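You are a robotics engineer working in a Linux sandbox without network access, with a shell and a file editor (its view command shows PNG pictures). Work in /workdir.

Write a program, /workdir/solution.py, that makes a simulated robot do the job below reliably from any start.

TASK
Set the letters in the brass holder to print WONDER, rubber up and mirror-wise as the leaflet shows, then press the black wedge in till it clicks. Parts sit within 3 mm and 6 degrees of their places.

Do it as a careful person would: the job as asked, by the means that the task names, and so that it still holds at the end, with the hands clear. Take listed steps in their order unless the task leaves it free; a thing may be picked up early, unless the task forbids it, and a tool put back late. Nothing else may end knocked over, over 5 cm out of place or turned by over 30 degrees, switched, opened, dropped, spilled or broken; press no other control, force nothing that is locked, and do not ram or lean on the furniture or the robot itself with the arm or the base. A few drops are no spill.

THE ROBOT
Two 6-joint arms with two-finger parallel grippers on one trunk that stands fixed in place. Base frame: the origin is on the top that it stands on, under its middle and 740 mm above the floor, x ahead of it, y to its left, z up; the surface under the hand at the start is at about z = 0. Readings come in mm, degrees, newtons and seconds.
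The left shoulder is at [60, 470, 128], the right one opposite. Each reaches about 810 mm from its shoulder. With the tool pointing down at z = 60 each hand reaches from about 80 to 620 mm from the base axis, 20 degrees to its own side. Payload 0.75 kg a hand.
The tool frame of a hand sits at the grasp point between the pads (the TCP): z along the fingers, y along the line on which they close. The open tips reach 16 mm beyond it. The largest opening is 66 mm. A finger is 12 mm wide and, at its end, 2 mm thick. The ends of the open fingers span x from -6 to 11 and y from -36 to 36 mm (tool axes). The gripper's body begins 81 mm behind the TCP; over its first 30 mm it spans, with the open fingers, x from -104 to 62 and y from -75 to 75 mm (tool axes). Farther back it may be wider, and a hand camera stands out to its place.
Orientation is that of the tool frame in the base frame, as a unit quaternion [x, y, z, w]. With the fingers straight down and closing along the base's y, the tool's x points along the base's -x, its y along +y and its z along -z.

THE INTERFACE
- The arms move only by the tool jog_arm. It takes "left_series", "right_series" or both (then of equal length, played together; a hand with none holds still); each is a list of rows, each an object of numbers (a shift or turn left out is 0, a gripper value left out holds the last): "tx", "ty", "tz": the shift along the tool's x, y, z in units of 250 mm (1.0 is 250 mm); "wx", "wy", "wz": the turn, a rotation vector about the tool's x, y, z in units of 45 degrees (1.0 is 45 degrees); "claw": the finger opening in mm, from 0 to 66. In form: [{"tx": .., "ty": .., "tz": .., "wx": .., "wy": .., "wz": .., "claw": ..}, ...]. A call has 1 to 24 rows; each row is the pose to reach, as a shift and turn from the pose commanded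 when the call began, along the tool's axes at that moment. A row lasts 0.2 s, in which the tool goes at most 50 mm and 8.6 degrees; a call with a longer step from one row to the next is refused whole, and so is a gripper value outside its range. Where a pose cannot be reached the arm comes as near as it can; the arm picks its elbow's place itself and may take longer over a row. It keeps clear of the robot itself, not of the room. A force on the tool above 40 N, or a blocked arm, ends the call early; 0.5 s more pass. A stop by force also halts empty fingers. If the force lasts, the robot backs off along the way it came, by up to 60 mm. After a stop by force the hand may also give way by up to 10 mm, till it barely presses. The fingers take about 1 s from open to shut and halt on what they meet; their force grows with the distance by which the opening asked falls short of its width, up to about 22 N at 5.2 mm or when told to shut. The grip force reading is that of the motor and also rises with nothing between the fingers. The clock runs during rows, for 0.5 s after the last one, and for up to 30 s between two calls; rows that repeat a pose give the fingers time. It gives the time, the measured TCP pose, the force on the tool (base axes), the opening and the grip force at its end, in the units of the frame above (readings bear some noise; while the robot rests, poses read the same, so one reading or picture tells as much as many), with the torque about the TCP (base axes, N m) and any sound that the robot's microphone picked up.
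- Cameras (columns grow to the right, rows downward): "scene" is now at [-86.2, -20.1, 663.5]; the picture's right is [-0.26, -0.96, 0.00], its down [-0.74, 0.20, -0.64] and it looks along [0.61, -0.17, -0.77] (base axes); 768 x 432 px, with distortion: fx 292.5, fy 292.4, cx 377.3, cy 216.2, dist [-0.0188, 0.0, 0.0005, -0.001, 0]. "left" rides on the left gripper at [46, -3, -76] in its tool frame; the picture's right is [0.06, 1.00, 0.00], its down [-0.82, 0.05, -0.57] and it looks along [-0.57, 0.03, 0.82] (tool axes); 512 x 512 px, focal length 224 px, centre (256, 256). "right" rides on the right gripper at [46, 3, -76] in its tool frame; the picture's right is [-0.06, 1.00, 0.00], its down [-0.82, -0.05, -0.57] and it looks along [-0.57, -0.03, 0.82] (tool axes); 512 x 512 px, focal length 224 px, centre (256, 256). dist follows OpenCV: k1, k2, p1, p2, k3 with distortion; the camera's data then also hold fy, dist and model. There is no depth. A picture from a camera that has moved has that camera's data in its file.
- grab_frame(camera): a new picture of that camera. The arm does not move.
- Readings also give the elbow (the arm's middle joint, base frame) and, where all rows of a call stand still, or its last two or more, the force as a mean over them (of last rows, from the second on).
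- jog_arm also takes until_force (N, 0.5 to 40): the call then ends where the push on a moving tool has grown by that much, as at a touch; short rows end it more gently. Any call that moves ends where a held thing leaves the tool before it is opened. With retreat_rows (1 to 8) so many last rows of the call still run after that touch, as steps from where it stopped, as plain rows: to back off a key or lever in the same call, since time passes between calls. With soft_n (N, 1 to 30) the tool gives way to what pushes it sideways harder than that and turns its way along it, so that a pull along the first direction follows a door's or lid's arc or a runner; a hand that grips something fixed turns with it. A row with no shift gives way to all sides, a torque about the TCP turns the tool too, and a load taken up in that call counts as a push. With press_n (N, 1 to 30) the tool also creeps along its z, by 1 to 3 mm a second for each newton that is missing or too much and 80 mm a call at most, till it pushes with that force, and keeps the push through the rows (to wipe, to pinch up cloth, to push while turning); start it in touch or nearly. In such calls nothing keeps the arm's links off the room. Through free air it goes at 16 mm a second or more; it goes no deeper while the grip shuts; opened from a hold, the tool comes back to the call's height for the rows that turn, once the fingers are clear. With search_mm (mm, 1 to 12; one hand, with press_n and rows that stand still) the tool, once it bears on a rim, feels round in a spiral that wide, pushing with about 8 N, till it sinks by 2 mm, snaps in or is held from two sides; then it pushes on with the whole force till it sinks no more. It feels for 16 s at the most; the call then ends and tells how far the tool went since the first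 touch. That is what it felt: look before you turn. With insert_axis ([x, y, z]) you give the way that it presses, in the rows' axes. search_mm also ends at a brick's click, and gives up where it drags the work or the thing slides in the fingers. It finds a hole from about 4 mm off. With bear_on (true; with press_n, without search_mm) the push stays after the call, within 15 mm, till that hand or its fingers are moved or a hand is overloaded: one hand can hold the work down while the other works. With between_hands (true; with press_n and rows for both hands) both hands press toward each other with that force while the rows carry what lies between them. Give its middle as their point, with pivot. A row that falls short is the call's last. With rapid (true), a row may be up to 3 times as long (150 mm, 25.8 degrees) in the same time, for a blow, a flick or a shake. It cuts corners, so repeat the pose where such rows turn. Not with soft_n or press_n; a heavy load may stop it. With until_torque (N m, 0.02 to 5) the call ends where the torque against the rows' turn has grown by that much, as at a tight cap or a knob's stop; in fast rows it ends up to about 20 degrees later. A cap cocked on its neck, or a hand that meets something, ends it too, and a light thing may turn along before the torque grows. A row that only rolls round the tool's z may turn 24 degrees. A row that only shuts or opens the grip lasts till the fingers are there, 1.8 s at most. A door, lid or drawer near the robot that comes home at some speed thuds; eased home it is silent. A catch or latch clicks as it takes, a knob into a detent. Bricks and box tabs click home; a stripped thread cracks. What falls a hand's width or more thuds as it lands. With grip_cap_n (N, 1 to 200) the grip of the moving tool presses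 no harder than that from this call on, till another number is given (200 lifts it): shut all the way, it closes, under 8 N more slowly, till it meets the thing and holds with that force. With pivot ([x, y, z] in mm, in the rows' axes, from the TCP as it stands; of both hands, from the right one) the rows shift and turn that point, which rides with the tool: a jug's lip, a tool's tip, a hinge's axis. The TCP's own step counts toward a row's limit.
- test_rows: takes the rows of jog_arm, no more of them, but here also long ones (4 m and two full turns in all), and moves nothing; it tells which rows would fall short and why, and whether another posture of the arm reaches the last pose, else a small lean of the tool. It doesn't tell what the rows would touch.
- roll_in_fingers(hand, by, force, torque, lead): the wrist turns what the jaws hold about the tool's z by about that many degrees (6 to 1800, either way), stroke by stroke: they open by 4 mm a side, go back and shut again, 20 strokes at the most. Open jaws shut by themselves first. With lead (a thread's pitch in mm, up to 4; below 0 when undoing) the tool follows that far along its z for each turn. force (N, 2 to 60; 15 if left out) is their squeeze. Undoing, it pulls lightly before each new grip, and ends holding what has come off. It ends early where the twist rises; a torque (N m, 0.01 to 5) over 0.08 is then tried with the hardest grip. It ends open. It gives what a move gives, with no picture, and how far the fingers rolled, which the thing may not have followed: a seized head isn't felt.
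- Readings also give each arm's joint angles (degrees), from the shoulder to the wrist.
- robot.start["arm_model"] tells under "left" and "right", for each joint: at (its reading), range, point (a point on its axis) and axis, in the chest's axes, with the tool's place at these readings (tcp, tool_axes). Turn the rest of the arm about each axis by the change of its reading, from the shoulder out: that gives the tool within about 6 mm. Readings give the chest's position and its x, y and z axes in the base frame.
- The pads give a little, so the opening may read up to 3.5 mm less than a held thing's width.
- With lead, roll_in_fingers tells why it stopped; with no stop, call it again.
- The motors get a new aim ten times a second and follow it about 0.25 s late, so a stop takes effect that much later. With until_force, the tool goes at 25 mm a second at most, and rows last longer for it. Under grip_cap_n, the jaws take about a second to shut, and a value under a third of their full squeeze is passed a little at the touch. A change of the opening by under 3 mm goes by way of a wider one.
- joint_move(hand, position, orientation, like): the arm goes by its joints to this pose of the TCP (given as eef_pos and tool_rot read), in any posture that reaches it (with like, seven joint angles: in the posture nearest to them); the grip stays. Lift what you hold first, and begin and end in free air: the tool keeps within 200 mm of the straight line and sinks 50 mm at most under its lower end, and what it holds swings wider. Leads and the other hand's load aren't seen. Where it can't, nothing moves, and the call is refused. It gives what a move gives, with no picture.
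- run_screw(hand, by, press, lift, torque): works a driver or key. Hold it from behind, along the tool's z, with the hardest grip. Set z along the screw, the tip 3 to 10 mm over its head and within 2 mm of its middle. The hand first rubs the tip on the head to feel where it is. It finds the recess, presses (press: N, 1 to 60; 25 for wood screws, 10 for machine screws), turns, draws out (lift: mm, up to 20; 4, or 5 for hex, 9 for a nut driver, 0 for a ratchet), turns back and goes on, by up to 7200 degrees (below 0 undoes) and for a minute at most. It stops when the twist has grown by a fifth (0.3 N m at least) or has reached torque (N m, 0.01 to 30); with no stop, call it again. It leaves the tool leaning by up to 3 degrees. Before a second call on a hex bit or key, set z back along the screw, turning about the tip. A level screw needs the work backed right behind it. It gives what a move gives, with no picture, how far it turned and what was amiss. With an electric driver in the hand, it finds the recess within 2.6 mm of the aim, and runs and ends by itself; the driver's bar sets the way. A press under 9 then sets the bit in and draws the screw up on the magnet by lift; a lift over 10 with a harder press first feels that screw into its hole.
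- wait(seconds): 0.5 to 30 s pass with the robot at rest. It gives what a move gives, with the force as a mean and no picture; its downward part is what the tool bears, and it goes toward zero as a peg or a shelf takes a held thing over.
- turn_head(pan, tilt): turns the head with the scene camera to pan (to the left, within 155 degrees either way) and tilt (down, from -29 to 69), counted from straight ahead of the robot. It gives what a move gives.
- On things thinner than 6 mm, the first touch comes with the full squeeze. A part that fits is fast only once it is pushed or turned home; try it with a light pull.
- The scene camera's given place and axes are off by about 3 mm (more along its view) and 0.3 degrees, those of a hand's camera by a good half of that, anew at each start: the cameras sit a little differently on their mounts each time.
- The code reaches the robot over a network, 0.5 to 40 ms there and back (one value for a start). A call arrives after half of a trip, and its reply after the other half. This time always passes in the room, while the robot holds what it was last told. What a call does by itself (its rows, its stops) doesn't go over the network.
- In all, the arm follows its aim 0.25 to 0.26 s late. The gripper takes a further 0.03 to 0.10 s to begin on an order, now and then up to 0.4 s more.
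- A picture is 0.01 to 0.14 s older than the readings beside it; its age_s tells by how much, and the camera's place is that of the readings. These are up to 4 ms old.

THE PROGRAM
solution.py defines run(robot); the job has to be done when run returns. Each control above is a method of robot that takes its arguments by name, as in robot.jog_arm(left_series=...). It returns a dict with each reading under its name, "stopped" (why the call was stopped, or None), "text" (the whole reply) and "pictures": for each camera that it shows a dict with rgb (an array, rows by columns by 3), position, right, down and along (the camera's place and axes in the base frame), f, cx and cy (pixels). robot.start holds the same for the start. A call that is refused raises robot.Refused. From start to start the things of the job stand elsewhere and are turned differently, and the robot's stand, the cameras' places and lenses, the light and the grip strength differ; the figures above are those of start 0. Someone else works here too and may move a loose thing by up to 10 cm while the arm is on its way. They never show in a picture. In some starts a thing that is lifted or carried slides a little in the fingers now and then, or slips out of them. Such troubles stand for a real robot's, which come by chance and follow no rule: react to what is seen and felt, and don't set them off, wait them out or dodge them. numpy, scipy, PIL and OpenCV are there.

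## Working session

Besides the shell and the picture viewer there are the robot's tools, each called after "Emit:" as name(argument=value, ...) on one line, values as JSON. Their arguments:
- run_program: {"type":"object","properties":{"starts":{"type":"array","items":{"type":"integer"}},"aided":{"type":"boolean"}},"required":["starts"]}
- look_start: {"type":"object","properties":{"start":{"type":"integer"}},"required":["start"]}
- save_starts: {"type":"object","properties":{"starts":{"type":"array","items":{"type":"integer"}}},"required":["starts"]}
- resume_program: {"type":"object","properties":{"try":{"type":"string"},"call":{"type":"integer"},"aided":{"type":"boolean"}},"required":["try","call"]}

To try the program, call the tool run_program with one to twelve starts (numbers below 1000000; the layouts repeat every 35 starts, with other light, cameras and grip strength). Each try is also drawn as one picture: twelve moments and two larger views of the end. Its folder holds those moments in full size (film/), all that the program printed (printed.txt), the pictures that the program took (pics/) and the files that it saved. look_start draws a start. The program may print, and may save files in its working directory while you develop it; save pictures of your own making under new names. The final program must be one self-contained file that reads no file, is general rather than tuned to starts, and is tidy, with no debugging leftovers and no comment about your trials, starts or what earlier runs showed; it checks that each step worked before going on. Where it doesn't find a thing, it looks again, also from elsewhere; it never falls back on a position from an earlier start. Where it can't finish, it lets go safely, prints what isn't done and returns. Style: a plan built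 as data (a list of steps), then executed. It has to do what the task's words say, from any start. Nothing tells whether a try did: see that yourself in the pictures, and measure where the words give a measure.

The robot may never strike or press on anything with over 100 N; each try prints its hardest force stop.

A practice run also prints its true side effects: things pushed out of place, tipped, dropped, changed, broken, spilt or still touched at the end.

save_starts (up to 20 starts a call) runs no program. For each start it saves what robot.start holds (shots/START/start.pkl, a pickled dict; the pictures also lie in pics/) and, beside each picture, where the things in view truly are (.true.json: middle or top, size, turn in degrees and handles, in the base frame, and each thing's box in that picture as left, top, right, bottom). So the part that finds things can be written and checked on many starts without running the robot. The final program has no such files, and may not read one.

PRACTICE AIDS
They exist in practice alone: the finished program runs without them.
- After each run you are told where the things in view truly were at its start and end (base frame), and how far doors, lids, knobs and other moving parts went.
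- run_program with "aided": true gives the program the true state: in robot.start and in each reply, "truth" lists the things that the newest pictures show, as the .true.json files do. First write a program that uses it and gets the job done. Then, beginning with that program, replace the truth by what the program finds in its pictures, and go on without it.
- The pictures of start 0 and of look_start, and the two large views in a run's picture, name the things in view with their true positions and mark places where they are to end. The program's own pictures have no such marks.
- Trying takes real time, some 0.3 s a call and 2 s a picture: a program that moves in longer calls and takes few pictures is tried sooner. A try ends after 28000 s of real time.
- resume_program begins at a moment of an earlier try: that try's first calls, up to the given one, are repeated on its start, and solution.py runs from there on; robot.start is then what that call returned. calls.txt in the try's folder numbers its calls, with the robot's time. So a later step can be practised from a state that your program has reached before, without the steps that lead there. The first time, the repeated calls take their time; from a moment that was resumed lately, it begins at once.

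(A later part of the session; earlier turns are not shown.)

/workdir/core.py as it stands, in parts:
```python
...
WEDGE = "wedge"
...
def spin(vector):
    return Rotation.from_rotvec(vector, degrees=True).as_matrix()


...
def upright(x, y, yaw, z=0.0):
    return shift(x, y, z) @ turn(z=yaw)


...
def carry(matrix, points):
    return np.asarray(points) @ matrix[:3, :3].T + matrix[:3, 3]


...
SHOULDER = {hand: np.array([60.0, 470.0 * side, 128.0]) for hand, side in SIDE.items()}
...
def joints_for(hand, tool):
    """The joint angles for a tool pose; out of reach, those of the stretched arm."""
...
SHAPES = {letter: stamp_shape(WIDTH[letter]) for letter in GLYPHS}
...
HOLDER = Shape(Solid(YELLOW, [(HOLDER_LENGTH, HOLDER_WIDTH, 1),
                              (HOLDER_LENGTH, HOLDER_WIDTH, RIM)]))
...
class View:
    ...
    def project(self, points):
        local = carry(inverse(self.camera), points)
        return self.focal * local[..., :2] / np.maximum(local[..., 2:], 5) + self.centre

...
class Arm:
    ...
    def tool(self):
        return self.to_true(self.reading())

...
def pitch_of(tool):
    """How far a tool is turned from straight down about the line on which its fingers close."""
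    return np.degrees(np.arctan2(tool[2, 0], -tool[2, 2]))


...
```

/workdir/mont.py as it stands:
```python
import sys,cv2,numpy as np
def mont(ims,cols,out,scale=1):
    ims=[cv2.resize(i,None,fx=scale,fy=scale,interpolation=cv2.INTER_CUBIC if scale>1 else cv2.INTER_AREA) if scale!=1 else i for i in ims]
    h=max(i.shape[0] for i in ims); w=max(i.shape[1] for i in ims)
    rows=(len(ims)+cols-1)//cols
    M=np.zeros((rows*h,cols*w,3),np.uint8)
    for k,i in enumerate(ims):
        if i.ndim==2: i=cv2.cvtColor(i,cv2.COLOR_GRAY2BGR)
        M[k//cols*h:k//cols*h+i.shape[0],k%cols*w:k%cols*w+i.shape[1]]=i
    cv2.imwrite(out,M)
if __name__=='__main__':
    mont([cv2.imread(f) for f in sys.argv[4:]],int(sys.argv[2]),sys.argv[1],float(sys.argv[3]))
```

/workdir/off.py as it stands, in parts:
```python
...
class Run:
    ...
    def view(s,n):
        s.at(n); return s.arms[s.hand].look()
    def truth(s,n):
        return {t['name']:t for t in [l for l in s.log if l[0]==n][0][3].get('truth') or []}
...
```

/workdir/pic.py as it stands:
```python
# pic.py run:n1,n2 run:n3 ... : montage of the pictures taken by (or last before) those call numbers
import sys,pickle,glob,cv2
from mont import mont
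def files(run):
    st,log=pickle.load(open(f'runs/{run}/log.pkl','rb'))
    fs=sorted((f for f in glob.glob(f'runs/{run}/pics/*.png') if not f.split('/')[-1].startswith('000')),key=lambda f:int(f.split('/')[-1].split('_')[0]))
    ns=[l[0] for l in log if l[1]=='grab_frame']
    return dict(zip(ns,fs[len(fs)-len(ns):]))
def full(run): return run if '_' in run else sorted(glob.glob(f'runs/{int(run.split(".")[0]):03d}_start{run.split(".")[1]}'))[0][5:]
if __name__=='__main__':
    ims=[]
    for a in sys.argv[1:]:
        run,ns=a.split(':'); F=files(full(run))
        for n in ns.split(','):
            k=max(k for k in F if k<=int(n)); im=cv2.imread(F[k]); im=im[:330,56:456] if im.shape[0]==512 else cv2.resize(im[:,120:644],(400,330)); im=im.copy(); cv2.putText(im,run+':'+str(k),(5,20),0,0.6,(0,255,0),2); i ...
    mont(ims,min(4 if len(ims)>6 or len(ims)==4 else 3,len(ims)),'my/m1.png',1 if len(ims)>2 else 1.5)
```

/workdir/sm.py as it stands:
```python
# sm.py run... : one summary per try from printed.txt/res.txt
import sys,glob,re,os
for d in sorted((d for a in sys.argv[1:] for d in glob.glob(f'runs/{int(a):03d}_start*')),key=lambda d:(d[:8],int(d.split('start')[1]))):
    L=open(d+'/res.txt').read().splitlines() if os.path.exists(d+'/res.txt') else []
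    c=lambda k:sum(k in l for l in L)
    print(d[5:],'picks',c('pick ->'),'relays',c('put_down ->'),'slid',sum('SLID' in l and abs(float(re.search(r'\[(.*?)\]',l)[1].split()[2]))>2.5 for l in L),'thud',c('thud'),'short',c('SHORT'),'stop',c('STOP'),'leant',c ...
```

Emit:
run_program(starts=[12,14,18,20,22,24,26,27,28,31], aided=true)

```text
start 12: the program ran to its end; ended at 358 s after 237 calls; force stops 0; side effects: none; picture: runs/022_start12/film.png
truly, at the start (base frame, mm): brass letter holder middle [369.0, -83.0, 12.0], turned -10.0 degrees; letter r stamp middle [428.0, -255.0, 16.0], turned 160.0 degrees; letter e stamp middle [168.0, -256.0, 16.0], turned 56.0 degrees; letter d stamp middle [353.0, -6.0, 16.0], turned 3.0 degrees; letter n stamp middle [436.0, -303.0, 16.0], turned 98.0 degrees; letter o stamp middle [249.0, -199.0, 16.0], turned -173.0 degrees; letter w stamp middle [379.0, 35.0, 16.0], turned -88.0 degrees; locking wedge middle [264.0, -437.0, 14.0], turned 143.0 degrees; letter a stamp middle [268.0, -20.0, 16.0], turned -90.0 degrees; brass finial middle [413.0, 220.0, 15.0], turned -90.0 degrees; letter s stamp middle [338.0, -410.0, 16.0], turned -90.0 degrees; brass finial middle [413.0, 270.0, 15.0], turned -90.0 degrees; shrine column middle [423.0, 335.0, 69.0], turned -90.0 degrees; leaflet middle [608.0, -187.0, 133.0], turned -91.0 degrees; shrine roof middle [298.0, 320.0, 22.0], turned -90.0 degrees; moss paint tub middle [678.0, 105.0, 23.0], turned -90.0 degrees
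truly, at the end (base frame, mm): brass letter holder middle [369.0, -84.0, 12.0], turned -10.0 degrees; letter r stamp middle [311.0, -73.0, 27.0], turned -10.0 degrees; letter e stamp middle [327.0, -76.0, 27.0], turned -10.0 degrees; letter d stamp middle [343.0, -79.0, 27.0], turned -10.0 degrees; letter n stamp middle [361.0, -82.0, 27.0], turned -10.0 degrees; letter o stamp middle [382.0, -86.0, 27.0], turned 170.0 degrees; letter w stamp middle [406.0, -90.0, 27.0], turned -10.0 degrees; locking wedge middle [427.0, -94.0, 25.0], turned 170.0 degrees; shrine column middle [423.0, 395.0, 69.0], turned -90.0 degrees; shrine column middle [423.0, 335.0, 69.0], turned -90.0 degrees; letter s stamp middle [338.0, -410.0, 16.0], turned -90.0 degrees; column stand middle [423.0, 365.0, 10.0], turned -90.0 degrees; shrine plinth middle [318.0, 545.0, 10.0], turned -90.0 degrees; leaflet middle [627.0, 545.0, 133.0], turned -90.0 degrees; shrine roof middle [298.0, 320.0, 22.0], turned -90.0 degrees; brass finial middle [413.0, 270.0, 15.0], turned -90.0 degrees
Trying to set the R: the R is not where it was.
WONDER is set and the wedge has clicked.
calls 237 clock 357.8 cpu 10

start 14: the program ran to its end; ended at 401 s after 275 calls; force stops 0; side effects: none; picture: runs/022_start14/film.png
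truly, at the start (base frame, mm): brass letter holder middle [252.0, -298.0, 12.0], turned 1.0 degrees; letter r stamp middle [138.0, -238.0, 16.0], turned -11.0 degrees; letter e stamp middle [125.0, -97.0, 16.0], turned 147.0 degrees; letter d stamp middle [122.0, -28.0, 16.0], turned 58.0 degrees; letter n stamp middle [398.0, -336.0, 16.0], turned 109.0 degrees; letter o stamp middle [333.0, -230.0, 16.0], turned -38.0 degrees; letter w stamp middle [332.0, -134.0, 16.0], turned -168.0 degrees; locking wedge middle [261.0, -131.0, 14.0], turned -47.0 degrees; shrine column middle [373.0, 345.0, 69.0], turned -90.0 degrees; leaflet middle [577.0, 495.0, 133.0], turned -90.0 degrees; letter s stamp middle [288.0, -460.0, 16.0], turned -90.0 degrees; shrine column middle [373.0, 285.0, 69.0], turned -90.0 degrees; shrine plinth middle [268.0, 495.0, 10.0], turned -90.0 degrees; column stand middle [373.0, 315.0, 10.0], turned -90.0 degrees; brass finial middle [363.0, 220.0, 15.0], turned -90.0 degrees; shrine roof middle [248.0, 270.0, 22.0], turned -90.0 degrees
truly, at the end (base frame, mm): brass letter holder middle [251.0, -298.0, 12.0], turned 1.0 degrees; letter r stamp middle [192.0, -300.0, 27.0], turned 1.0 degrees; letter e stamp middle [208.0, -299.0, 27.0], turned 2.0 degrees; letter d stamp middle [225.0, -299.0, 27.0], turned 2.0 degrees; letter n stamp middle [243.0, -298.0, 27.0], turned 2.0 degrees; letter o stamp middle [264.0, -297.0, 27.0], turned -178.0 degrees; letter w stamp middle [288.0, -297.0, 27.0], turned 2.0 degrees; locking wedge middle [310.0, -297.0, 25.0], turned -179.0 degrees; letter s stamp middle [288.0, -460.0, 16.0], turned -90.0 degrees; shrine column middle [373.0, 345.0, 69.0], turned -90.0 degrees; leaflet middle [577.0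, 495.0, 133.0], turned -90.0 degrees; shrine column middle [373.0, 285.0, 69.0], turned -90.0 degrees; shrine plinth middle [268.0, 495.0, 10.0], turned -90.0 degrees; leaflet middle [573.0, -253.0, 133.0], turned -92.0 degrees; column stand middle [373.0, 315.0, 10.0], turned -90.0 degrees; plum paint tub middle [628.0, -545.0, 23.0], turned -105.0 degrees
Trying to set the D: the D is not where it was.
Trying to press the wedge in till it clicks: the wedge does not click.
Trying to press the wedge in till it clicks: stopped in row 1 (right hand): the held thing left the tool; the commanded pose is now the measured one.
Trying to press the wedge in till it clicks: the wedge has left the fingers.
Trying to press the wedge in till it clicks: stopped in row 1 (right hand): the held thing left the tool; the commanded pose is now the measured one.
WONDER is set and the wedge has clicked.
calls 275 clock 400.9 cpu 10

start 18: the program ran to its end; ended at 404 s after 1127 calls; force stops 0; side effects: none; picture: runs/022_start18/film.png
truly, at the start (base frame, mm): brass letter holder middle [229.0, -312.0, 12.0], turned 49.0 degrees; letter r stamp middle [344.0, -374.0, 16.0], turned 166.0 degrees; letter e stamp middle [383.0, -166.0, 16.0], turned -100.0 degrees; letter d stamp middle [248.0, -208.0, 16.0], turned -144.0 degrees; letter n stamp middle [321.0, -109.0, 16.0], turned -84.0 degrees; letter o stamp middle [341.0, -330.0, 16.0], turned 37.0 degrees; letter w stamp middle [382.0, -78.0, 16.0], turned 163.0 degrees; locking wedge middle [179.0, -419.0, 14.0], turned -35.0 degrees; shrine column middle [423.0, 345.0, 69.0], turned -90.0 degrees; letter s stamp middle [338.0, -460.0, 16.0], turned -90.0 degrees; shrine plinth middle [318.0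, 495.0, 10.0], turned -90.0 degrees; shrine column middle [423.0, 285.0, 69.0], turned -90.0 degrees; column stand middle [423.0, 315.0, 10.0], turned -90.0 degrees; leaflet middle [627.0, 495.0, 133.0], turned -90.0 degrees; shrine roof middle [298.0, 270.0, 22.0], turned -90.0 degrees; leaflet middle [613.0, -275.0, 133.0], turned -94.0 degrees
truly, at the end (base frame, mm): brass letter holder middle [224.0, -319.0, 12.0], turned 50.0 degrees; letter r stamp middle [187.0, -364.0, 27.0], turned 50.0 degrees; letter e stamp middle [197.0, -352.0, 27.0], turned 50.0 degrees; letter d stamp middle [207.0, -339.0, 27.0], turned 50.0 degrees; letter n stamp middle [220.0, -325.0, 27.0], turned 50.0 degrees; letter o stamp middle [233.0, -309.0, 27.0], turned 50.0 degrees; letter w stamp middle [249.0, -290.0, 27.0], turned 49.0 degrees; locking wedge middle [179.0, -419.0, 14.0], turned -35.0 degrees; shrine column middle [423.0, 345.0, 69.0], turned -90.0 degrees; shrine plinth middle [318.0, 495.0, 10.0], turned -90.0 degrees; letter s stamp middle [338.0, -460.0, 16.0], turned -90.0 degrees; shrine column middle [423.0, 285.0, 69.0], turned -90.0 degrees; column stand middle [423.0, 315.0, 10.0], turned -90.0 degrees; leaflet middle [627.0, 495.0, 133.0], turned -90.0 degrees; shrine roof middle [298.0, 270.0, 22.0], turned -90.0 degrees; brass finial middle [413.0, 220.0, 15.0], turned -90.0 degrees
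Trying to set the R: the R is not where it was.
Trying to press the wedge in till it clicks: the wedge is no longer there.
Trying to press the wedge in till it clicks: the wedge is no longer there.
Trying to press the wedge in till it clicks: no hand gets at the wedge.
Trying to press the wedge in till it clicks: the wedge is no longer there.
Trying to press the wedge in till it clicks: the wedge is no longer there.
Trying to press the wedge in till it clicks: no hand gets at the wedge.
Trying to press the wedge in till it clicks: the wedge is no longer there.
Trying to press the wedge in till it clicks: no hand gets at the wedge.
Trying to press the wedge in till it clicks: the wedge is no longer there.
Trying to press the wedge in till it clicks: the wedge is no longer there.
Not done: press the wedge in till it clicks; take the hands away.
calls 1127 clock 403.8 cpu 20

start 20: the program ran to its end; ended at 353 s after 251 calls; force stops 0; side effects: none; picture: runs/022_start20/film.png
truly, at the start (base frame, mm): brass letter holder middle [398.0, -228.0, 12.0], turned 116.0 degrees; letter r stamp middle [57.0, -279.0, 16.0], turned 70.0 degrees; letter e stamp middle [326.0, -16.0, 16.0], turned -86.0 degrees; letter d stamp middle [238.0, 127.0, 16.0], turned 89.0 degrees; letter n stamp middle [89.0, -169.0, 16.0], turned 145.0 degrees; letter o stamp middle [230.0, -137.0, 16.0], turned -1.0 degrees; letter w stamp middle [201.0, 86.0, 16.0], turned -76.0 degrees; locking wedge middle [241.0, 41.0, 14.0], turned -176.0 degrees; letter a stamp middle [218.0, -20.0, 16.0], turned -90.0 degrees; brass finial middle [363.0, 220.0, 15.0], turned -90.0 degrees; letter s stamp middle [288.0, -410.0, 16.0], turned -90.0 degrees; brass finial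 middle [363.0, 270.0, 15.0], turned -90.0 degrees; shrine column middle [373.0, 335.0, 69.0], turned -90.0 degrees; leaflet middle [580.0, -236.0, 133.0], turned -89.0 degrees; shrine roof middle [248.0, 320.0, 22.0], turned -90.0 degrees; moss paint tub middle [628.0, 105.0, 23.0], turned -90.0 degrees
truly, at the end (base frame, mm): brass letter holder middle [399.0, -228.0, 12.0], turned 116.0 degrees; letter r stamp middle [425.0, -281.0, 27.0], turned 116.0 degrees; letter e stamp middle [418.0, -267.0, 27.0], turned 116.0 degrees; letter d stamp middle [410.0, -252.0, 27.0], turned 116.0 degrees; letter n stamp middle [402.0, -235.0, 27.0], turned 116.0 degrees; letter o stamp middle [393.0, -217.0, 27.0], turned 116.0 degrees; letter w stamp middle [382.0, -195.0, 27.0], turned 116.0 degrees; locking wedge middle [373.0, -175.0, 25.0], turned 116.0 degrees; shrine column middle [373.0, 395.0, 69.0], turned -90.0 degrees; shrine column middle [373.0, 335.0, 69.0], turned -90.0 degrees; leaflet middle [577.0, 545.0, 133.0], turned -90.0 degrees; letter s stamp middle [288.0, -410.0, 16.0], turned -90.0 degrees; column stand middle [373.0, 365.0, 10.0], turned -90.0 degrees; shrine plinth middle [268.0, 545.0, 10.0], turned -90.0 degrees; brass finial middle [363.0, 270.0, 15.0], turned -90.0 degrees; shrine roof middle [248.0, 320.0, 22.0], turned -90.0 degrees
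Trying to set the R: the R is not where it was.
WONDER is set and the wedge has clicked.
calls 251 clock 352.7 cpu 8

start 22: the program ran to its end; ended at 304 s after 219 calls; force stops 0; side effects: none; picture: runs/022_start22/film.png
truly, at the start (base frame, mm): brass letter holder middle [327.0, -219.0, 12.0], turned -131.0 degrees; letter r stamp middle [385.0, -371.0, 16.0], turned -71.0 degrees; letter e stamp middle [268.0, 22.0, 16.0], turned -124.0 degrees; letter d stamp middle [454.0, -76.0, 16.0], turned -147.0 degrees; letter n stamp middle [423.0, -245.0, 16.0], turned 122.0 degrees; letter o stamp middle [268.0, -567.0, 16.0], turned 58.0 degrees; letter w stamp middle [179.0, -139.0, 16.0], turned 156.0 degrees; locking wedge middle [449.0, -318.0, 14.0], turned 127.0 degrees; letter a stamp middle [268.0, -70.0, 16.0], turned -90.0 degrees; brass finial middle [413.0, 170.0, 15.0], turned -90.0 degrees; brass finial middle [413.0, 220.0, 15.0], turned -90.0 degrees; shrine roof middle [298.0, 270.0, 22.0], turned -90.0 degrees; shrine column middle [423.0, 285.0, 69.0], turned -90.0 degrees; letter s stamp middle [338.0, -460.0, 16.0], turned -90.0 degrees; leaflet middle [589.0, -205.0, 133.0], turned -91.0 degrees; shrine column middle [423.0, 345.0, 69.0], turned -90.0 degrees
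truly, at the end (base frame, mm): brass letter holder middle [327.0, -219.0, 12.0], turned -131.0 degrees; letter r stamp middle [365.0, -175.0, 27.0], turned -131.0 degrees; letter e stamp middle [355.0, -187.0, 27.0], turned -131.0 degrees; letter d stamp middle [344.0, -199.0, 27.0], turned -131.0 degrees; letter n stamp middle [332.0, -213.0, 27.0], turned -131.0 degrees; letter o stamp middle [318.0, -228.0, 27.0], turned 49.0 degrees; letter w stamp middle [302.0, -247.0, 27.0], turned -131.0 degrees; locking wedge middle [288.0, -264.0, 25.0], turned 48.0 degrees; shrine column middle [423.0, 345.0, 69.0], turned -90.0 degrees; letter s stamp middle [338.0, -460.0, 16.0], turned -90.0 degrees; shrine plinth middle [318.0, 495.0, 10.0], turned -90.0 degrees; shrine column middle [423.0, 285.0, 69.0], turned -90.0 degrees; leaflet middle [627.0, 495.0, 133.0], turned -90.0 degrees; column stand middle [423.0, 315.0, 10.0], turned -90.0 degrees; shrine roof middle [298.0, 270.0, 22.0], turned -90.0 degrees; brass finial middle [413.0, 220.0, 15.0], turned -90.0 degrees
Trying to set the R: the R is not where it was.
WONDER is set and the wedge has clicked.
calls 219 clock 303.7 cpu 8

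start 24: the program ran to its end; ended at 344 s after 227 calls; force stops 0; side effects: none; picture: runs/022_start24/film.png
truly, at the start (base frame, mm): brass letter holder middle [362.0, -172.0, 12.0], turned -90.0 degrees; letter r stamp middle [318.0, -301.0, 16.0], turned 162.0 degrees; letter e stamp middle [239.0, -119.0, 16.0], turned 40.0 degrees; letter d stamp middle [334.0, 10.0, 16.0], turned 80.0 degrees; letter n stamp middle [421.0, -294.0, 16.0], turned -26.0 degrees; letter o stamp middle [325.0, -356.0, 16.0], turned 13.0 degrees; letter w stamp middle [235.0, -185.0, 16.0], turned 108.0 degrees; locking wedge middle [307.0, -170.0, 14.0], turned -32.0 degrees; shrine column middle [373.0, 345.0, 69.0], turned -90.0 degrees; letter s stamp middle [288.0, -460.0, 16.0], turned -90.0 degrees; leaflet middle [577.0, 495.0, 133.0], turned -90.0 degrees; shrine column middle [373.0, 285.0, 69.0], turned -90.0 degrees; shrine plinth middle [268.0, 495.0, 10.0], turned -90.0 degrees; column stand middle [373.0, 315.0, 10.0], turned -90.0 degrees; brass finial middle [363.0, 220.0, 15.0], turned -90.0 degrees; shrine roof middle [248.0, 270.0, 22.0], turned -90.0 degrees
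truly, at the end (base frame, mm): brass letter holder middle [362.0, -172.0, 12.0], turned -90.0 degrees; letter r stamp middle [362.0, -114.0, 27.0], turned -90.0 degrees; letter e stamp middle [362.0, -129.0, 27.0], turned -90.0 degrees; letter d stamp middle [362.0, -146.0, 27.0], turned -90.0 degrees; letter n stamp middle [362.0, -165.0, 27.0], turned 90.0 degrees; letter o stamp middle [362.0, -185.0, 27.0], turned 90.0 degrees; letter w stamp middle [362.0, -210.0, 27.0], turned -91.0 degrees; locking wedge middle [362.0, -232.0, 25.0], turned 90.0 degrees; shrine column middle [373.0, 345.0, 69.0], turned -90.0 degrees; leaflet middle [577.0, 495.0, 133.0], turned -90.0 degrees; letter s stamp middle [288.0, -460.0, 16.0], turned -90.0 degrees; shrine column middle [373.0, 285.0, 69.0], turned -90.0 degrees; shrine plinth middle [268.0, 495.0, 10.0], turned -90.0 degrees; column stand middle [373.0, 315.0, 10.0], turned -90.0 degrees; leaflet middle [573.0, -259.0, 133.0], turned -93.0 degrees; plum paint tub middle [628.0, -545.0, 23.0], turned -105.0 degrees
Trying to set the O: stopped in row 14 (right hand): the held thing left the tool; the commanded pose is now the measured one.
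Trying to set the O: the O is not where it was.
WONDER is set and the wedge has clicked.
calls 227 clock 344.0 cpu 10

start 26: the program ran to its end; ended at 387 s after 258 calls; force stops 0; side effects: none; picture: runs/022_start26/film.png
truly, at the start (base frame, mm): brass letter holder middle [415.0, -166.0, 12.0], turned 2.0 degrees; letter r stamp middle [464.0, -244.0, 16.0], turned 65.0 degrees; letter e stamp middle [173.0, 62.0, 16.0], turned -83.0 degrees; letter d stamp middle [367.0, -95.0, 16.0], turned 74.0 degrees; letter n stamp middle [269.0, -69.0, 16.0], turned -172.0 degrees; letter o stamp middle [204.0, -66.0, 16.0], turned 117.0 degrees; letter w stamp middle [320.0, -231.0, 16.0], turned -180.0 degrees; locking wedge middle [233.0, -233.0, 14.0], turned -52.0 degrees; letter a stamp middle [268.0, -20.0, 16.0], turned -90.0 degrees; letter s stamp middle [338.0, -410.0, 16.0], turned -90.0 degrees; brass finial middle [413.0, 220.0, 15.0], turned -90.0 degrees; leaflet middle [615.0, -229.0, 133.0], turned -91.0 degrees; brass finial middle [413.0, 270.0, 15.0], turned -90.0 degrees; shrine roof middle [298.0, 320.0, 22.0], turned -90.0 degrees; shrine column middle [423.0, 335.0, 69.0], turned -90.0 degrees; column stand middle [423.0, 365.0, 10.0], turned -90.0 degrees
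truly, at the end (base frame, mm): brass letter holder middle [414.0, -167.0, 12.0], turned 2.0 degrees; letter r stamp middle [356.0, -169.0, 27.0], turned 2.0 degrees; letter e stamp middle [371.0, -169.0, 27.0], turned 2.0 degrees; letter d stamp middle [388.0, -168.0, 27.0], turned 2.0 degrees; letter n stamp middle [407.0, -168.0, 27.0], turned -178.0 degrees; letter o stamp middle [427.0, -167.0, 27.0], turned 2.0 degrees; letter w stamp middle [451.0, -166.0, 27.0], turned 2.0 degrees; locking wedge middle [474.0, -166.0, 25.0], turned -179.0 degrees; shrine column middle [423.0, 395.0, 69.0], turned -90.0 degrees; shrine column middle [423.0, 335.0, 69.0], turned -90.0 degrees; letter s stamp middle [338.0, -410.0, 16.0], turned -90.0 degrees; shrine plinth middle [318.0, 545.0, 10.0], turned -90.0 degrees; column stand middle [423.0, 365.0, 10.0], turned -90.0 degrees; leaflet middle [627.0, 545.0, 133.0], turned -90.0 degrees; shrine roof middle [298.0, 320.0, 22.0], turned -90.0 degrees; brass finial middle [413.0, 270.0, 15.0], turned -90.0 degrees
Trying to press the wedge in till it clicks: the wedge does not go down into the channel.
WONDER is set and the wedge has clicked.
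calls 258 clock 386.9 cpu 8

start 27: the program ran to its end; ended at 324 s after 269 calls; force stops 0; side effects: none; picture: runs/022_start27/film.png
truly, at the start (base frame, mm): brass letter holder middle [420.0, -406.0, 12.0], turned -120.0 degrees; letter r stamp middle [366.0, -300.0, 16.0], turned -12.0 degrees; letter e stamp middle [248.0, -153.0, 16.0], turned -12.0 degrees; letter d stamp middle [323.0, -259.0, 16.0], turned 117.0 degrees; letter n stamp middle [218.0, -360.0, 16.0], turned 5.0 degrees; letter o stamp middle [271.0, -84.0, 16.0], turned 119.0 degrees; letter w stamp middle [266.0, 44.0, 16.0], turned -47.0 degrees; locking wedge middle [209.0, -486.0, 14.0], turned -69.0 degrees; shrine column middle [423.0, 395.0, 69.0], turned -90.0 degrees; shrine column middle [423.0, 335.0, 69.0], turned -90.0 degrees; column stand middle [423.0, 365.0, 10.0], turned -90.0 degrees; shrine plinth middle [318.0, 545.0, 10.0], turned -90.0 degrees; leaflet middle [627.0, 545.0, 133.0], turned -90.0 degrees; shrine roof middle [298.0, 320.0, 22.0], turned -90.0 degrees; brass finial middle [413.0, 270.0, 15.0], turned -90.0 degrees; brass finial middle [413.0, 220.0, 15.0], turned -90.0 degrees
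truly, at the end (base frame, mm): brass letter holder middle [422.0, -404.0, 12.0], turned -120.0 degrees; letter r stamp middle [452.0, -353.0, 27.0], turned -120.0 degrees; letter e stamp middle [444.0, -367.0, 27.0], turned -120.0 degrees; letter d stamp middle [436.0, -381.0, 27.0], turned -120.0 degrees; letter n stamp middle [426.0, -398.0, 27.0], turned -120.0 degrees; letter o stamp middle [416.0, -415.0, 27.0], turned -120.0 degrees; letter w stamp middle [404.0, -436.0, 27.0], turned -120.0 degrees; locking wedge middle [392.0, -455.0, 25.0], turned 60.0 degrees; shrine column middle [423.0, 395.0, 69.0], turned -90.0 degrees; shrine column middle [423.0, 335.0, 69.0], turned -90.0 degrees; column stand middle [423.0, 365.0, 10.0], turned -90.0 degrees; shrine plinth middle [318.0, 545.0, 10.0], turned -90.0 degrees; letter s stamp middle [338.0, -410.0, 16.0], turned -90.0 degrees; leaflet middle [627.0, 545.0, 133.0], turned -90.0 degrees; shrine roof middle [298.0, 320.0, 22.0], turned -90.0 degrees; brass finial middle [413.0, 270.0, 15.0], turned -90.0 degrees
WONDER is set and the wedge has clicked.
calls 269 clock 323.5 cpu 8

start 28: the program ran to its end; ended at 333 s after 318 calls; force stops 0; side effects: none; picture: runs/022_start28/film.png
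truly, at the start (base frame, mm): brass letter holder middle [256.0, -251.0, 12.0], turned 92.0 degrees; letter r stamp middle [180.0, -507.0, 16.0], turned -127.0 degrees; letter e stamp middle [247.0, 42.0, 16.0], turned -160.0 degrees; letter d stamp middle [176.0, -122.0, 16.0], turned 19.0 degrees; letter n stamp middle [67.0, -270.0, 16.0], turned -79.0 degrees; letter o stamp middle [370.0, -316.0, 16.0], turned -14.0 degrees; letter w stamp middle [119.0, -218.0, 16.0], turned 51.0 degrees; locking wedge middle [331.0, -197.0, 14.0], turned -165.0 degrees; leaflet middle [527.0, 495.0, 133.0], turned -90.0 degrees; shrine column middle [323.0, 345.0, 69.0], turned -90.0 degrees; shrine column middle [323.0, 285.0, 69.0], turned -90.0 degrees; letter s stamp middle [238.0, -460.0, 16.0], turned -90.0 degrees; column stand middle [323.0, 315.0, 10.0], turned -90.0 degrees; shrine plinth middle [218.0, 495.0, 10.0], turned -90.0 degrees; plum paint tub middle [578.0, -545.0, 23.0], turned -105.0 degrees; leaflet middle [512.0, -205.0, 133.0], turned -89.0 degrees
truly, at the end (base frame, mm): brass letter holder middle [257.0, -253.0, 12.0], turned 92.0 degrees; letter r stamp middle [258.0, -312.0, 27.0], turned 92.0 degrees; letter e stamp middle [258.0, -296.0, 27.0], turned 92.0 degrees; letter d stamp middle [257.0, -279.0, 27.0], turned 92.0 degrees; letter n stamp middle [257.0, -261.0, 27.0], turned -88.0 degrees; letter o stamp middle [256.0, -240.0, 27.0], turned -88.0 degrees; letter w stamp middle [255.0, -215.0, 27.0], turned 92.0 degrees; locking wedge middle [255.0, -194.0, 25.0], turned 92.0 degrees; leaflet middle [527.0, 495.0, 133.0], turned -90.0 degrees; shrine column middle [323.0, 345.0, 69.0], turned -90.0 degrees; shrine column middle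 [323.0, 285.0, 69.0], turned -90.0 degrees; column stand middle [323.0, 315.0, 10.0], turned -90.0 degrees; letter s stamp middle [238.0, -460.0, 16.0], turned -90.0 degrees; shrine plinth middle [218.0, 495.0, 10.0], turned -90.0 degrees; plum paint tub middle [578.0, -545.0, 23.0], turned -105.0 degrees; leaflet middle [512.0, -205.0, 133.0], turned -89.0 degrees
WONDER is set and the wedge has clicked.
calls 318 clock 332.8 cpu 10

start 31: the program ran to its end; ended at 1105 s after 791 calls; force stops 0; side effects: none; picture: runs/022_start31/film.png
truly, at the start (base frame, mm): brass letter holder middle [88.0, -231.0, 12.0], turned -128.0 degrees; letter r stamp middle [344.0, -112.0, 16.0], turned -125.0 degrees; letter e stamp middle [138.0, -119.0, 16.0], turned -51.0 degrees; letter d stamp middle [205.0, -238.0, 16.0], turned 123.0 degrees; letter n stamp middle [280.0, -346.0, 16.0], turned 64.0 degrees; letter o stamp middle [363.0, -288.0, 16.0], turned 5.0 degrees; letter w stamp middle [372.0, -60.0, 16.0], turned 67.0 degrees; locking wedge middle [70.0, -354.0, 14.0], turned 115.0 degrees; shrine column middle [323.0, 395.0, 69.0], turned -90.0 degrees; leaflet middle [527.0, 545.0, 133.0], turned -90.0 degrees; shrine column middle [323.0, 335.0, 69.0], turned -90.0 degrees; column stand middle [323.0, 365.0, 10.0], turned -90.0 degrees; letter s stamp middle [238.0, -410.0, 16.0], turned -90.0 degrees; plum paint tub middle [578.0, -495.0, 23.0], turned -105.0 degrees; shrine plinth middle [218.0, 545.0, 10.0], turned -90.0 degrees; brass finial middle [313.0, 270.0, 15.0], turned -90.0 degrees
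truly, at the end (base frame, mm): brass letter holder middle [88.0, -231.0, 12.0], turned -128.0 degrees; letter r stamp middle [124.0, -185.0, 27.0], turned -127.0 degrees; letter e stamp middle [114.0, -197.0, 27.0], turned -127.0 degrees; letter d stamp middle [104.0, -210.0, 27.0], turned -127.0 degrees; letter n stamp middle [93.0, -225.0, 27.0], turned 53.0 degrees; letter o stamp middle [80.0, -241.0, 27.0], turned 53.0 degrees; letter w stamp middle [65.0, -261.0, 27.0], turned -127.0 degrees; locking wedge middle [70.0, -354.0, 14.0], turned 115.0 degrees; shrine column middle [323.0, 395.0, 69.0], turned -90.0 degrees; leaflet middle [527.0, 545.0, 133.0], turned -90.0 degrees; shrine column middle [323.0, 335.0, 69.0], turned -90.0 degrees; column stand middle [323.0, 365.0, 10.0], turned -90.0 degrees; letter s stamp middle [238.0, -410.0, 16.0], turned -90.0 degrees; shrine plinth middle [218.0, 545.0, 10.0], turned -90.0 degrees; plum paint tub middle [578.0, -495.0, 23.0], turned -105.0 degrees; brass finial middle [313.0, 270.0, 15.0], turned -90.0 degrees
Trying to find the holder and the wedge's place in it: the wedge's place does not show in the holder.
Trying to set the N: the N is not where it was.
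Trying to set the O: stopped in row 9 (right hand): the held thing left the tool; the commanded pose is now the measured one.
Trying to press the wedge in till it clicks: the wedge is nowhere to be seen.
Trying to press the wedge in till it clicks: the wedge is nowhere to be seen.
Trying to press the wedge in till it clicks: the wedge is nowhere to be seen.
Trying to press the wedge in till it clicks: the wedge is nowhere to be seen.
Trying to press the wedge in till it clicks: the wedge is nowhere to be seen.
Trying to press the wedge in till it clicks: the wedge is nowhere to be seen.
Trying to press the wedge in till it clicks: the wedge is nowhere to be seen.
Trying to press the wedge in till it clicks: the wedge is nowhere to be seen.
Trying to press the wedge in till it clicks: the wedge is nowhere to be seen.
Trying to press the wedge in till it clicks: the wedge is nowhere to be seen.
Not done: press the wedge in till it clicks; take the hands away.
calls 791 clock 1104.8 cpu 36
```

```bash
cd /workdir; python3 sm.py 22; sed -n '/pick wedge/,$p' runs/022_start18/res.txt | cut -c1-170 | head -24; echo; sed -n '/pick wedge/,$p' runs/022_start31/res.txt | cut -c1-170 | head -22; echo; sed -n '/insert wedge/,$p' runs/022_start14/res.txt | cut -c1-170 | head -50
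```

```text
022_start12 picks 7 relays 0 slid 0 thud 0 short 0 stop 0 leant 0 maxF 10 left 0 calls 236
022_start14 picks 9 relays 0 slid 1 thud 0 short 0 stop 2 leant 0 maxF 26 left 0 calls 274
022_start18 picks 6 relays 0 slid 0 thud 0 short 0 stop 0 leant 0 maxF 11 left 0 calls 1126
022_start20 picks 7 relays 0 slid 2 thud 0 short 0 stop 0 leant 0 maxF 9 left 0 calls 250
022_start22 picks 7 relays 0 slid 0 thud 0 short 0 stop 0 leant 0 maxF 9 left 0 calls 218
022_start24 picks 8 relays 0 slid 0 thud 0 short 0 stop 1 leant 0 maxF 11 left 0 calls 226
022_start26 picks 8 relays 1 slid 0 thud 0 short 0 stop 0 leant 0 maxF 10 left 0 calls 257
022_start27 picks 8 relays 1 slid 1 thud 0 short 0 stop 0 leant 0 maxF 12 left 0 calls 268
022_start28 picks 8 relays 1 slid 0 thud 0 short 0 stop 0 leant 0 maxF 13 left 0 calls 317
022_start31 picks 6 relays 0 slid 0 thud 0 short 0 stop 1 leant 0 maxF 12 left 0 calls 789
276   274  pick wedge
279   278   survey -> S(345,-470,93) A(273,-78,-88) strangers [] H [ 226.  -313.7    0. ] [ 0.   0.  50.1]
281   279   survey -> S(345,-470,93) A(273,-78,-88) strangers [] H [ 226.  -313.7    0. ] [ 0.   0.  50.1]
283   282   study -> S(345,-470,93) A(273,-78,-88) wedge(189,-430,147) strangers [] off [ 0.2 -0.4 -0.4  5.4 -0.5 -0.7]
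342   286   study -> S(345,-470,93) A(273,-78,-88) strangers [(169, -388), (190, -399)] off [ 0.2 -0.4 -0.4  5.4 -0.5 -0.7]
342   286   !! pick the wedge is no longer there
342   286  recover 
345   289  survey -> S(345,-470,93) A(273,-78,-88) strangers [(169, -388), (190, -399)] H [ 226.  -313.7    0. ] [ 0.   0.  50.1]
345   289  pick wedge
349   292   study -> S(345,-470,93) A(273,-78,-88) strangers [] off [ 0.2 -0.4 -0.4  5.4 -0.5 -0.7]
352   296   survey -> S(345,-470,93) A(273,-78,-88) strangers [] H [ 226.  -313.7    0. ] [ 0.   0.  50.1]
354   297   survey -> S(345,-470,93) A(273,-78,-88) strangers [] H [ 226.  -313.7    0. ] [ 0.   0.  50.1]
356   300   study -> S(345,-470,93) A(273,-78,-88) wedge(189,-430,147) strangers [] off [ 0.2 -0.4 -0.4  5.4 -0.5 -0.7]
413   304   study -> S(345,-470,93) A(273,-78,-88) strangers [(168, -387), (190, -399)] off [ 0.2 -0.4 -0.4  5.4 -0.5 -0.7]
413   304   !! pick the wedge is no longer there
413   304  recover 
416   307  survey -> S(345,-470,93) A(273,-78,-88) strangers [(168, -387), (190, -399)] H [ 226.  -313.7    0. ] [ 0.   0.  50.1]
416   307  pick wedge
420   310   study -> S(345,-470,93) A(273,-78,-88) strangers [] off [ 0.2 -0.4 -0.4  5.4 -0.5 -0.7]
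423   314   survey -> S(345,-470,93) A(273,-78,-88) strangers [] H [ 226.  -313.7    0. ] [ 0.   0.  50.1]
425   315   survey -> S(345,-470,93) A(273,-78,-88) strangers [] H [ 226.  -313.7    0. ] [ 0.   0.  50.1]
427   318   study -> S(345,-470,93) A(273,-78,-88) strangers [] off [ 0.2 -0.4 -0.4  5.4 -0.5 -0.7]
436   320   study -> S(345,-470,93) A(273,-78,-88) wedge(172,-429,147) strangers [(185, -401)] off [ 0.2 -0.4 -0.4  5.4 -0.5 -0.7]
492   323   study -> S(345,-470,93) A(273,-78,-88) wedge(186,-429,147) strangers [(179, -390)] off [ 0.2 -0.4 -0.4  5.4 -0.5 -0.7]

209   309  pick wedge
212   314   survey -> A(167,-16,-94) S(232,-405,88) strangers [] H [  80.1 -229.5    0.3] [  -0.    -0.  -129.3]
214   316   survey -> A(167,-16,-94) S(232,-405,88) strangers [] H [  80.1 -229.5    0.3] [  -0.    -0.  -129.3]
222   322   study -> A(167,-16,-94) S(243,-404,87) strangers [] off [-0.2  0.5  0.5 -2.9  0.7 -0.7]
229   329   study -> A(167,-16,-94) S(243,-404,87) strangers [] off [-0.2  0.5  0.5 -2.9  0.7 -0.7]
231   334   study -> A(167,-16,-94) S(243,-404,87) strangers [] off [-0.2  0.5  0.5 -2.9  0.7 -0.7]
233   336   study -> A(167,-16,-94) S(243,-404,87) strangers [] off [-0.2  0.5  0.5 -2.9  0.7 -0.7]
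236   343   study -> S(243,-404,87) A(163,-20,-91) strangers [] off [-0.2  0.5  0.5 -3.   0.7 -0.7]
242   349   study -> A(163,-20,-91) S(236,-405,88) strangers [] off [-0.2  0.5  0.5 -3.   0.7 -0.7]
244   351   study -> A(163,-20,-91) S(234,-404,88) strangers [] off [-0.2  0.5  0.5 -3.   0.7 -0.7]
246   356   study -> A(162,-17,-91) S(234,-404,88) strangers [] off [-0.2  0.5  0.5 -3.   0.7 -0.7]
248   358   study -> A(162,-17,-91) S(234,-404,88) strangers [] off [-0.2  0.5  0.5 -3.   0.7 -0.7]
250   362   study -> A(162,-17,-91) S(234,-404,88) strangers [] off [-0.2  0.5  0.5 -3.   0.7 -0.7]
252   364   study -> S(234,-404,88) A(161,-13,-91) strangers [] off [-0.2  0.5  0.5 -3.   0.7 -0.7]
254   367   study -> S(234,-404,88) A(161,-13,-91) strangers [] off [-0.2  0.5  0.5 -3.   0.7 -0.7]
256   371   study -> S(234,-404,88) A(161,-19,-92) strangers [] off [-0.2  0.5  0.5 -3.   0.7 -0.8]
258   375   study -> S(234,-404,88) A(161,-19,-92) strangers [] off [-0.2  0.5  0.5 -3.   0.7 -0.8]
260   376   study -> S(234,-404,88) A(161,-19,-92) strangers [] off [-0.2  0.5  0.5 -3.   0.7 -0.8]
262   379   study -> S(234,-404,88) A(161,-19,-92) strangers [] off [-0.2  0.5  0.5 -3.   0.7 -0.8]
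264   383   study -> S(234,-404,88) A(161,-19,-92) strangers [] off [-0.2  0.5  0.5 -3.   0.7 -0.8]
264   383   !! pick the wedge is nowhere to be seen
264   383  recover 

202   293  insert wedge cost 0.0 slack 0 entry 0
204   296   sight_holder -> piece [-33.3  -1.2  58.2] [-0.1  0.3 -0.1] TRUE wedge dxyz [-33.7   1.6  58. ] yaw 0 tilt 1
207   299   sight_holder -> piece [ 1.8  2.7 29.3] [ 4.8 -0.  -0. ] TRUE wedge dxyz [-0.6  4.  29. ] yaw 0 tilt 5
209   302     push piece [ 1.8  4.4 21. ] [ 5.3 -0.3  0.2] F [-0.5 -1.8 10.2] w 20.8
210   304     push piece [ 1.5  1.8 21.3] [ 5.  -0.1 -0.1] F [0.8 2.3 2.6] w 20.8
211   305     push piece [ 1.5 -2.1 20.5] [ 5.   0.4 -0.2] F [2.7 2.5 1.2] w 20.8
212   306     push piece [ 2.  -3.  16.3] [ 0.4 -0.2 -0.2] F [-0.3 -0.5 -0. ] w 20.8
213   308     push piece [ 3.1 -2.2 13.5] [ 0.3 -0.4  0. ] F [-1.8 -1.7 17.2] w 20.8
214   309     push piece [ 3.3 -1.9 13.7] [ 0.8 -1.2  0.1] F [-1.  -2.1 15.8] w 20.8
215   310     push piece [ 2.9 -1.8 13.6] [ 0.1 -0.5 -0.2] F [-2.1 -4.4  8.2] w 20.8
216   311     push piece [ 3.  -1.7 13.5] [ 0.6 -0.8  0.3] F [ 0.3 -2.8 13.2] w 20.8
217   312     push piece [ 3.1 -1.8 13.4] [ 0.4 -0.7  0. ] F [-3.2 -3.8 16.7] w 20.8
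218   313     push piece [ 3.2 -1.7 13.1] [ 0.4 -0.7 -0.1] F [-3.1 -4.2 23.5] w 20.8
219   314     push piece [ 3.2 -1.7 13. ] [ 0.4 -0.7 -0.1] F [-4.7 -4.2 26.2] w 20.8
219   314   !! insert the wedge does not click
219   314  recover 
220   316  put_down wedge
222   318     SLID [ 2.6  1.9 -8.1] [-0.4 16.4  0.2] {}
223   320   STOP stopped in row 1 (right hand): the held thing left the tool; the commanded pose is now the measured one
223   320   !! put_down stopped in row 1 (right hand): the held thing left the tool; the commanded pose is now the measured one
223   320  recover 
228   328  survey -> S(288,-457,88) A(216,-64,-91) strangers [(292, -117)] H [ 247.6 -293.7    1.6] [-0.  -0.   0.3]
228   328  pick wedge
230   332   study -> S(288,-457,88) A(216,-65,-91) wedge(292,-117,0) strangers [] off [-0.1 -0.  -0.  -2.7 -0.  -0.2]
232   337   study -> S(288,-457,88) A(216,-65,-91) wedge(291,-116,0) strangers [] off [-0.1 -0.  -0.  -2.7 -0.  -0.2]
232   337   sight_piece -> [ 291.5 -116.3    2.8] [-0. -0.  0.] true [ 294. -119.    0.] [0. 0. 2.]
234   339     fit sight_piece 0.79 n19 a11 [-0.3  0.  -0.1] [ 0.  -0.   0.7]
234   339   sight_piece -> [ 291.2 -116.3    2.7] [-0.  -0.   0.8] true [ 294. -119.    0.] [0. 0. 2.]
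238   344  pick -> wedge right w 20.8 direct 1 hold [-3.9  0.  33.1] pitch -0
238   344  insert wedge cost 0.0 slack 0 entry 0
239   347   !! insert the wedge has left the fingers
239   347  recover 
240   347  STOP stopped in row 1 (right hand): the held thing left the tool; the commanded pose is now the measured one
240   347  recover 
245   356  survey -> S(288,-457,88) A(216,-65,-91) strangers [(289, -245)] H [ 247.6 -293.7    1.6] [-0.  -0.   0.3]
245   356  pick wedge
247   359   study -> S(288,-457,88) A(216,-65,-91) wedge(289,-243,-179) strangers [] off [-0.1 -0.  -0.  -2.8 -0.  -0.2]
249   362   study -> S(288,-457,88) A(216,-65,-91) wedge(289,-244,0) strangers [] off [-0.1 -0.  -0.  -2.8 -0.  -0.2]
249   362   sight_piece -> [ 289.  -244.1    1.5] [  -0.     0.  -179.1] true [ 291. -245.    0.] [0. 0. 2.]
251   364   sight_piece -> [ 289.1 -244.5    1.4] [  -0.     0.  -179.2] true [ 291. -245.    0.] [0. 0. 2.]
256   370  pick -> wedge right w 20.8 direct 1 hold [-2.6  0.  33. ] pitch 0
256   370  insert wedge cost 0.0 slack 0 entry 0
259   377   sight_holder -> piece [-33.2   1.3  60. ] [ 0.1 -0.3  0.1] TRUE wedge dxyz [-33.6   3.6  59. ] yaw 0 tilt 0
262   380   sight_holder -> piece [ 2.1  3.3 29.9] [ 5.4 -0.7 -0.2] TRUE wedge dxyz [-0.6  5.  29. ] yaw 0 tilt 5
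264   383     push piece [ 1.6  3.8 22. ] [ 5.3 -0.5 -0. ] F [-3.2 -3.5  5.8] w 20.8
265   384     push piece [ 1.4  0.3 22. ] [ 4.8 -0.1  0.2] F [2.2 0.8 0.1] w 20.8
266   386     push piece [ 0.7 -1.2 18.7] [-0.2  0.1 -0.4] F [-0.4 -2.2 -0.4] w 20.8
267   388     push piece [ 1.3 -2.1 11.7] [-0.1 -0.2 -0.1] F [ 1.7 -0.2  2.9] w 20.8
268   388   HEARD snap [4.2, 0.7, 4.6] [0.5, 0.7, 0.3]
268   388     push piece [ 2.3 -2.4 10.6] [ 0.2 -0.5  0. ] F [4.2 0.7 4.6] w 20.8
```

```bash
cd /workdir && grep -B3 -A3 "check_row" runs/022_start14/res.txt | cut -c1-150 | tail -22 | head -14; python3 pic.py 22.18:283,342,349,436,492 22.31:212,222,229
```

```text
140   203   sight_piece -> [ 331.  -229.5   -1.2] [  0.    0.  140.9] true [ 333. -230.    0.] [  0.   0. -38.]
--
159   231     push piece [ 6.4 -2.8  9.1] [-0.1  0.2  0.1] F [-0.6 -0.1  6.1] w 20.8
160   234     push piece [-1.6 -3.  10.2] [ 0.1 -0.2 -0.2] F [ 5.3  2.9 -1.9] w 20.8
165   241  sight_holder -> [ 248.9 -294.9    0.8] [-0.  -0.   0.3] 
165   241  check_row -> slack 0.5 TRUE O dxyz [ 0.1 -0.2 11. ] yaw 0 tilt 0
165   241  pick W
167   245   study -> wedge(256,-134,-49) S(288,-457,88) A(215,-74,-91) W(331,-133,-168) strangers [] off [-0.1 -0.1 -0.1 -2.8 -0.1 -0.3]
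167   245   sight_piece -> [ 331.5 -133.4   -0.3] [  -0.     0.  -168.9] true [ 332. -134.    0.] [  -0.   -0. -168.]
--
188   273     push piece [ 8.4 -1.8 10.9] [ 0.3 -0.6  0.1] F [ 0.2 -0.6  0.6] w 20.8
189   276     push piece [-1.4 -2.4 12.3] [ 0.1 -0.3 -0.3] F [ 5.9  2.7 -1.4] w 20.8
194   284  sight_holder -> [ 248.9 -295.2    0.5] [-0.  -0.   0.2] 
194   284  check_row -> slack 1.0 TRUE W dxyz [ 0.8  0.3 11. ] yaw 0 tilt 0
```

View /workdir/my/m1.png

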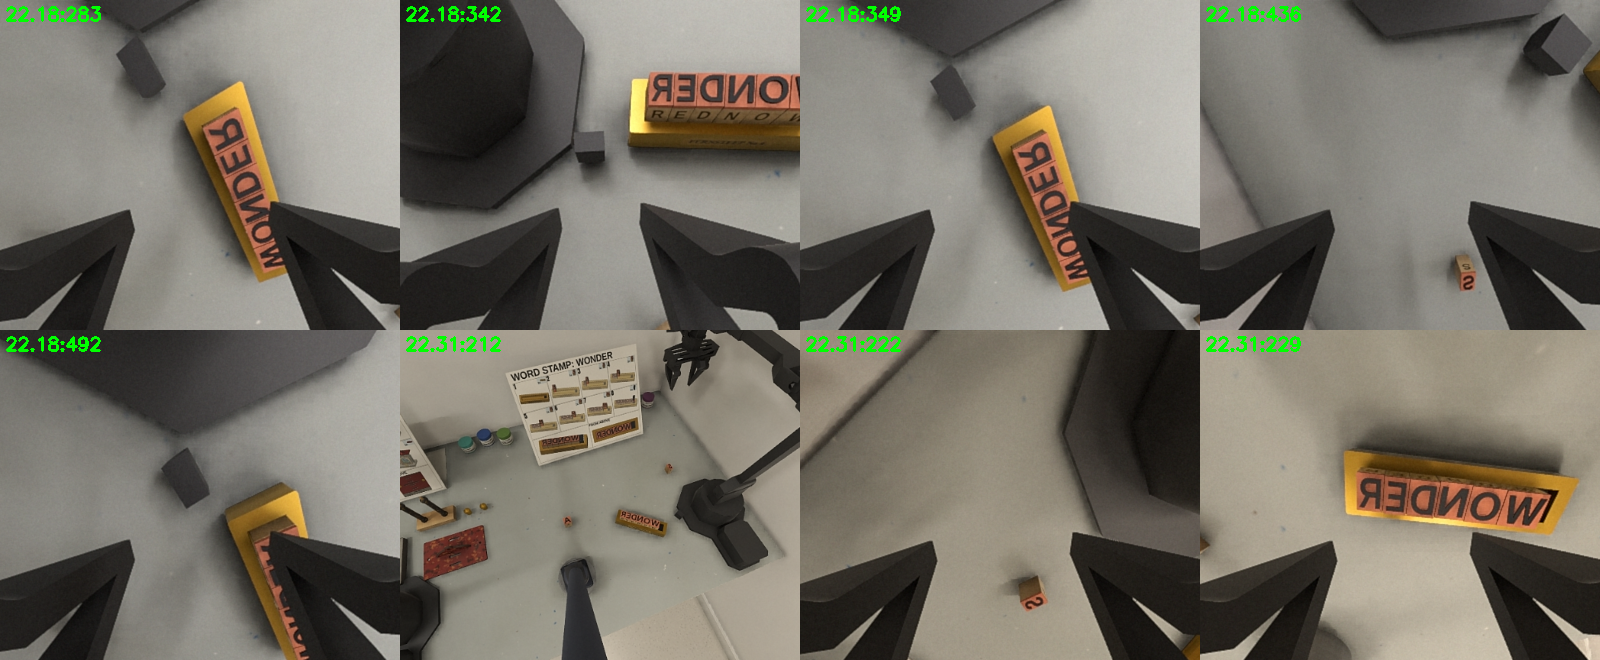

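```bash
cd /workdir && cat > q8.py <<'E'
from off import *
r=Run('22.18'); r.arms['right'].offsets=np.array([0.2,-0.4,-0.4,5.4,-0.5,-0.7]); ims=[]
for n in (283,342,349,492,436):
    v=r.view(n); T=r.truth(n)
    im=np.uint8(np.clip(v.rgb[...,::-1],0,255)).copy()
    for nm,sh in (('locking wedge',SHAPES[WEDGE]),('brass letter holder',HOLDER)):
        if nm in T:
            P=upright(*T[nm]['centre'][:2],T[nm]['yaw'])
            for p in v.project(carry(P,sh.corners)): cv2.circle(im,tuple(np.int32(p)),2,(0,255,0),-1)
    for a in range(0,360,45):
        for rr,z,c in ((110,0,(255,0,0)),(110,8,(0,0,255))):
            p=v.project(SHOULDER['right']*(1,1,0)+spin((0,0,a+22.5))@(rr,0,z)); cv2.circle(im,tuple(np.int32(np.clip(p,-999,999))),2,c,-1)
    print(n,v.camera[:3,3],v.tool[:3,3],pitch_of(v.tool),joints_for('right',v.reading))
    ims.append(im)
mont(ims,3,'my/m1.png',1)
E
python3 q8.py
```

```text
283 [ 187.2 -393.6  185.2] [ 227.5 -373.7  111.7] 0.40528516484777216 [ 35.3 -26.4 138.5  -5.6  69.7   6.5]
342 [ 246.6 -464.8  190.7] [ 242.7 -465.2  104.6] 33.89560046068727 [ -7.4  -4.8 127.2   8.1  90.3  21.6]
349 [ 178.7 -404.6  184. ] [ 219.  -384.3  110.6] 0.27548362612201294 [ 34.  -29.2 140.6  -5.4  70.2   4.9]
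492 [ 163.1 -433.2  144.8] [ 204.1 -412.7   71.9] -0.32631507334772447 [ 28.  -31.5 150.2  -5.6  62.3  -0.9]
436 [ 189.4 -517.4  185.9] [ 234.9 -519.9  112.8] -0.11454211996751201 [-10.2 -29.5 140.3  -5.5  70.3  -9.4]
```

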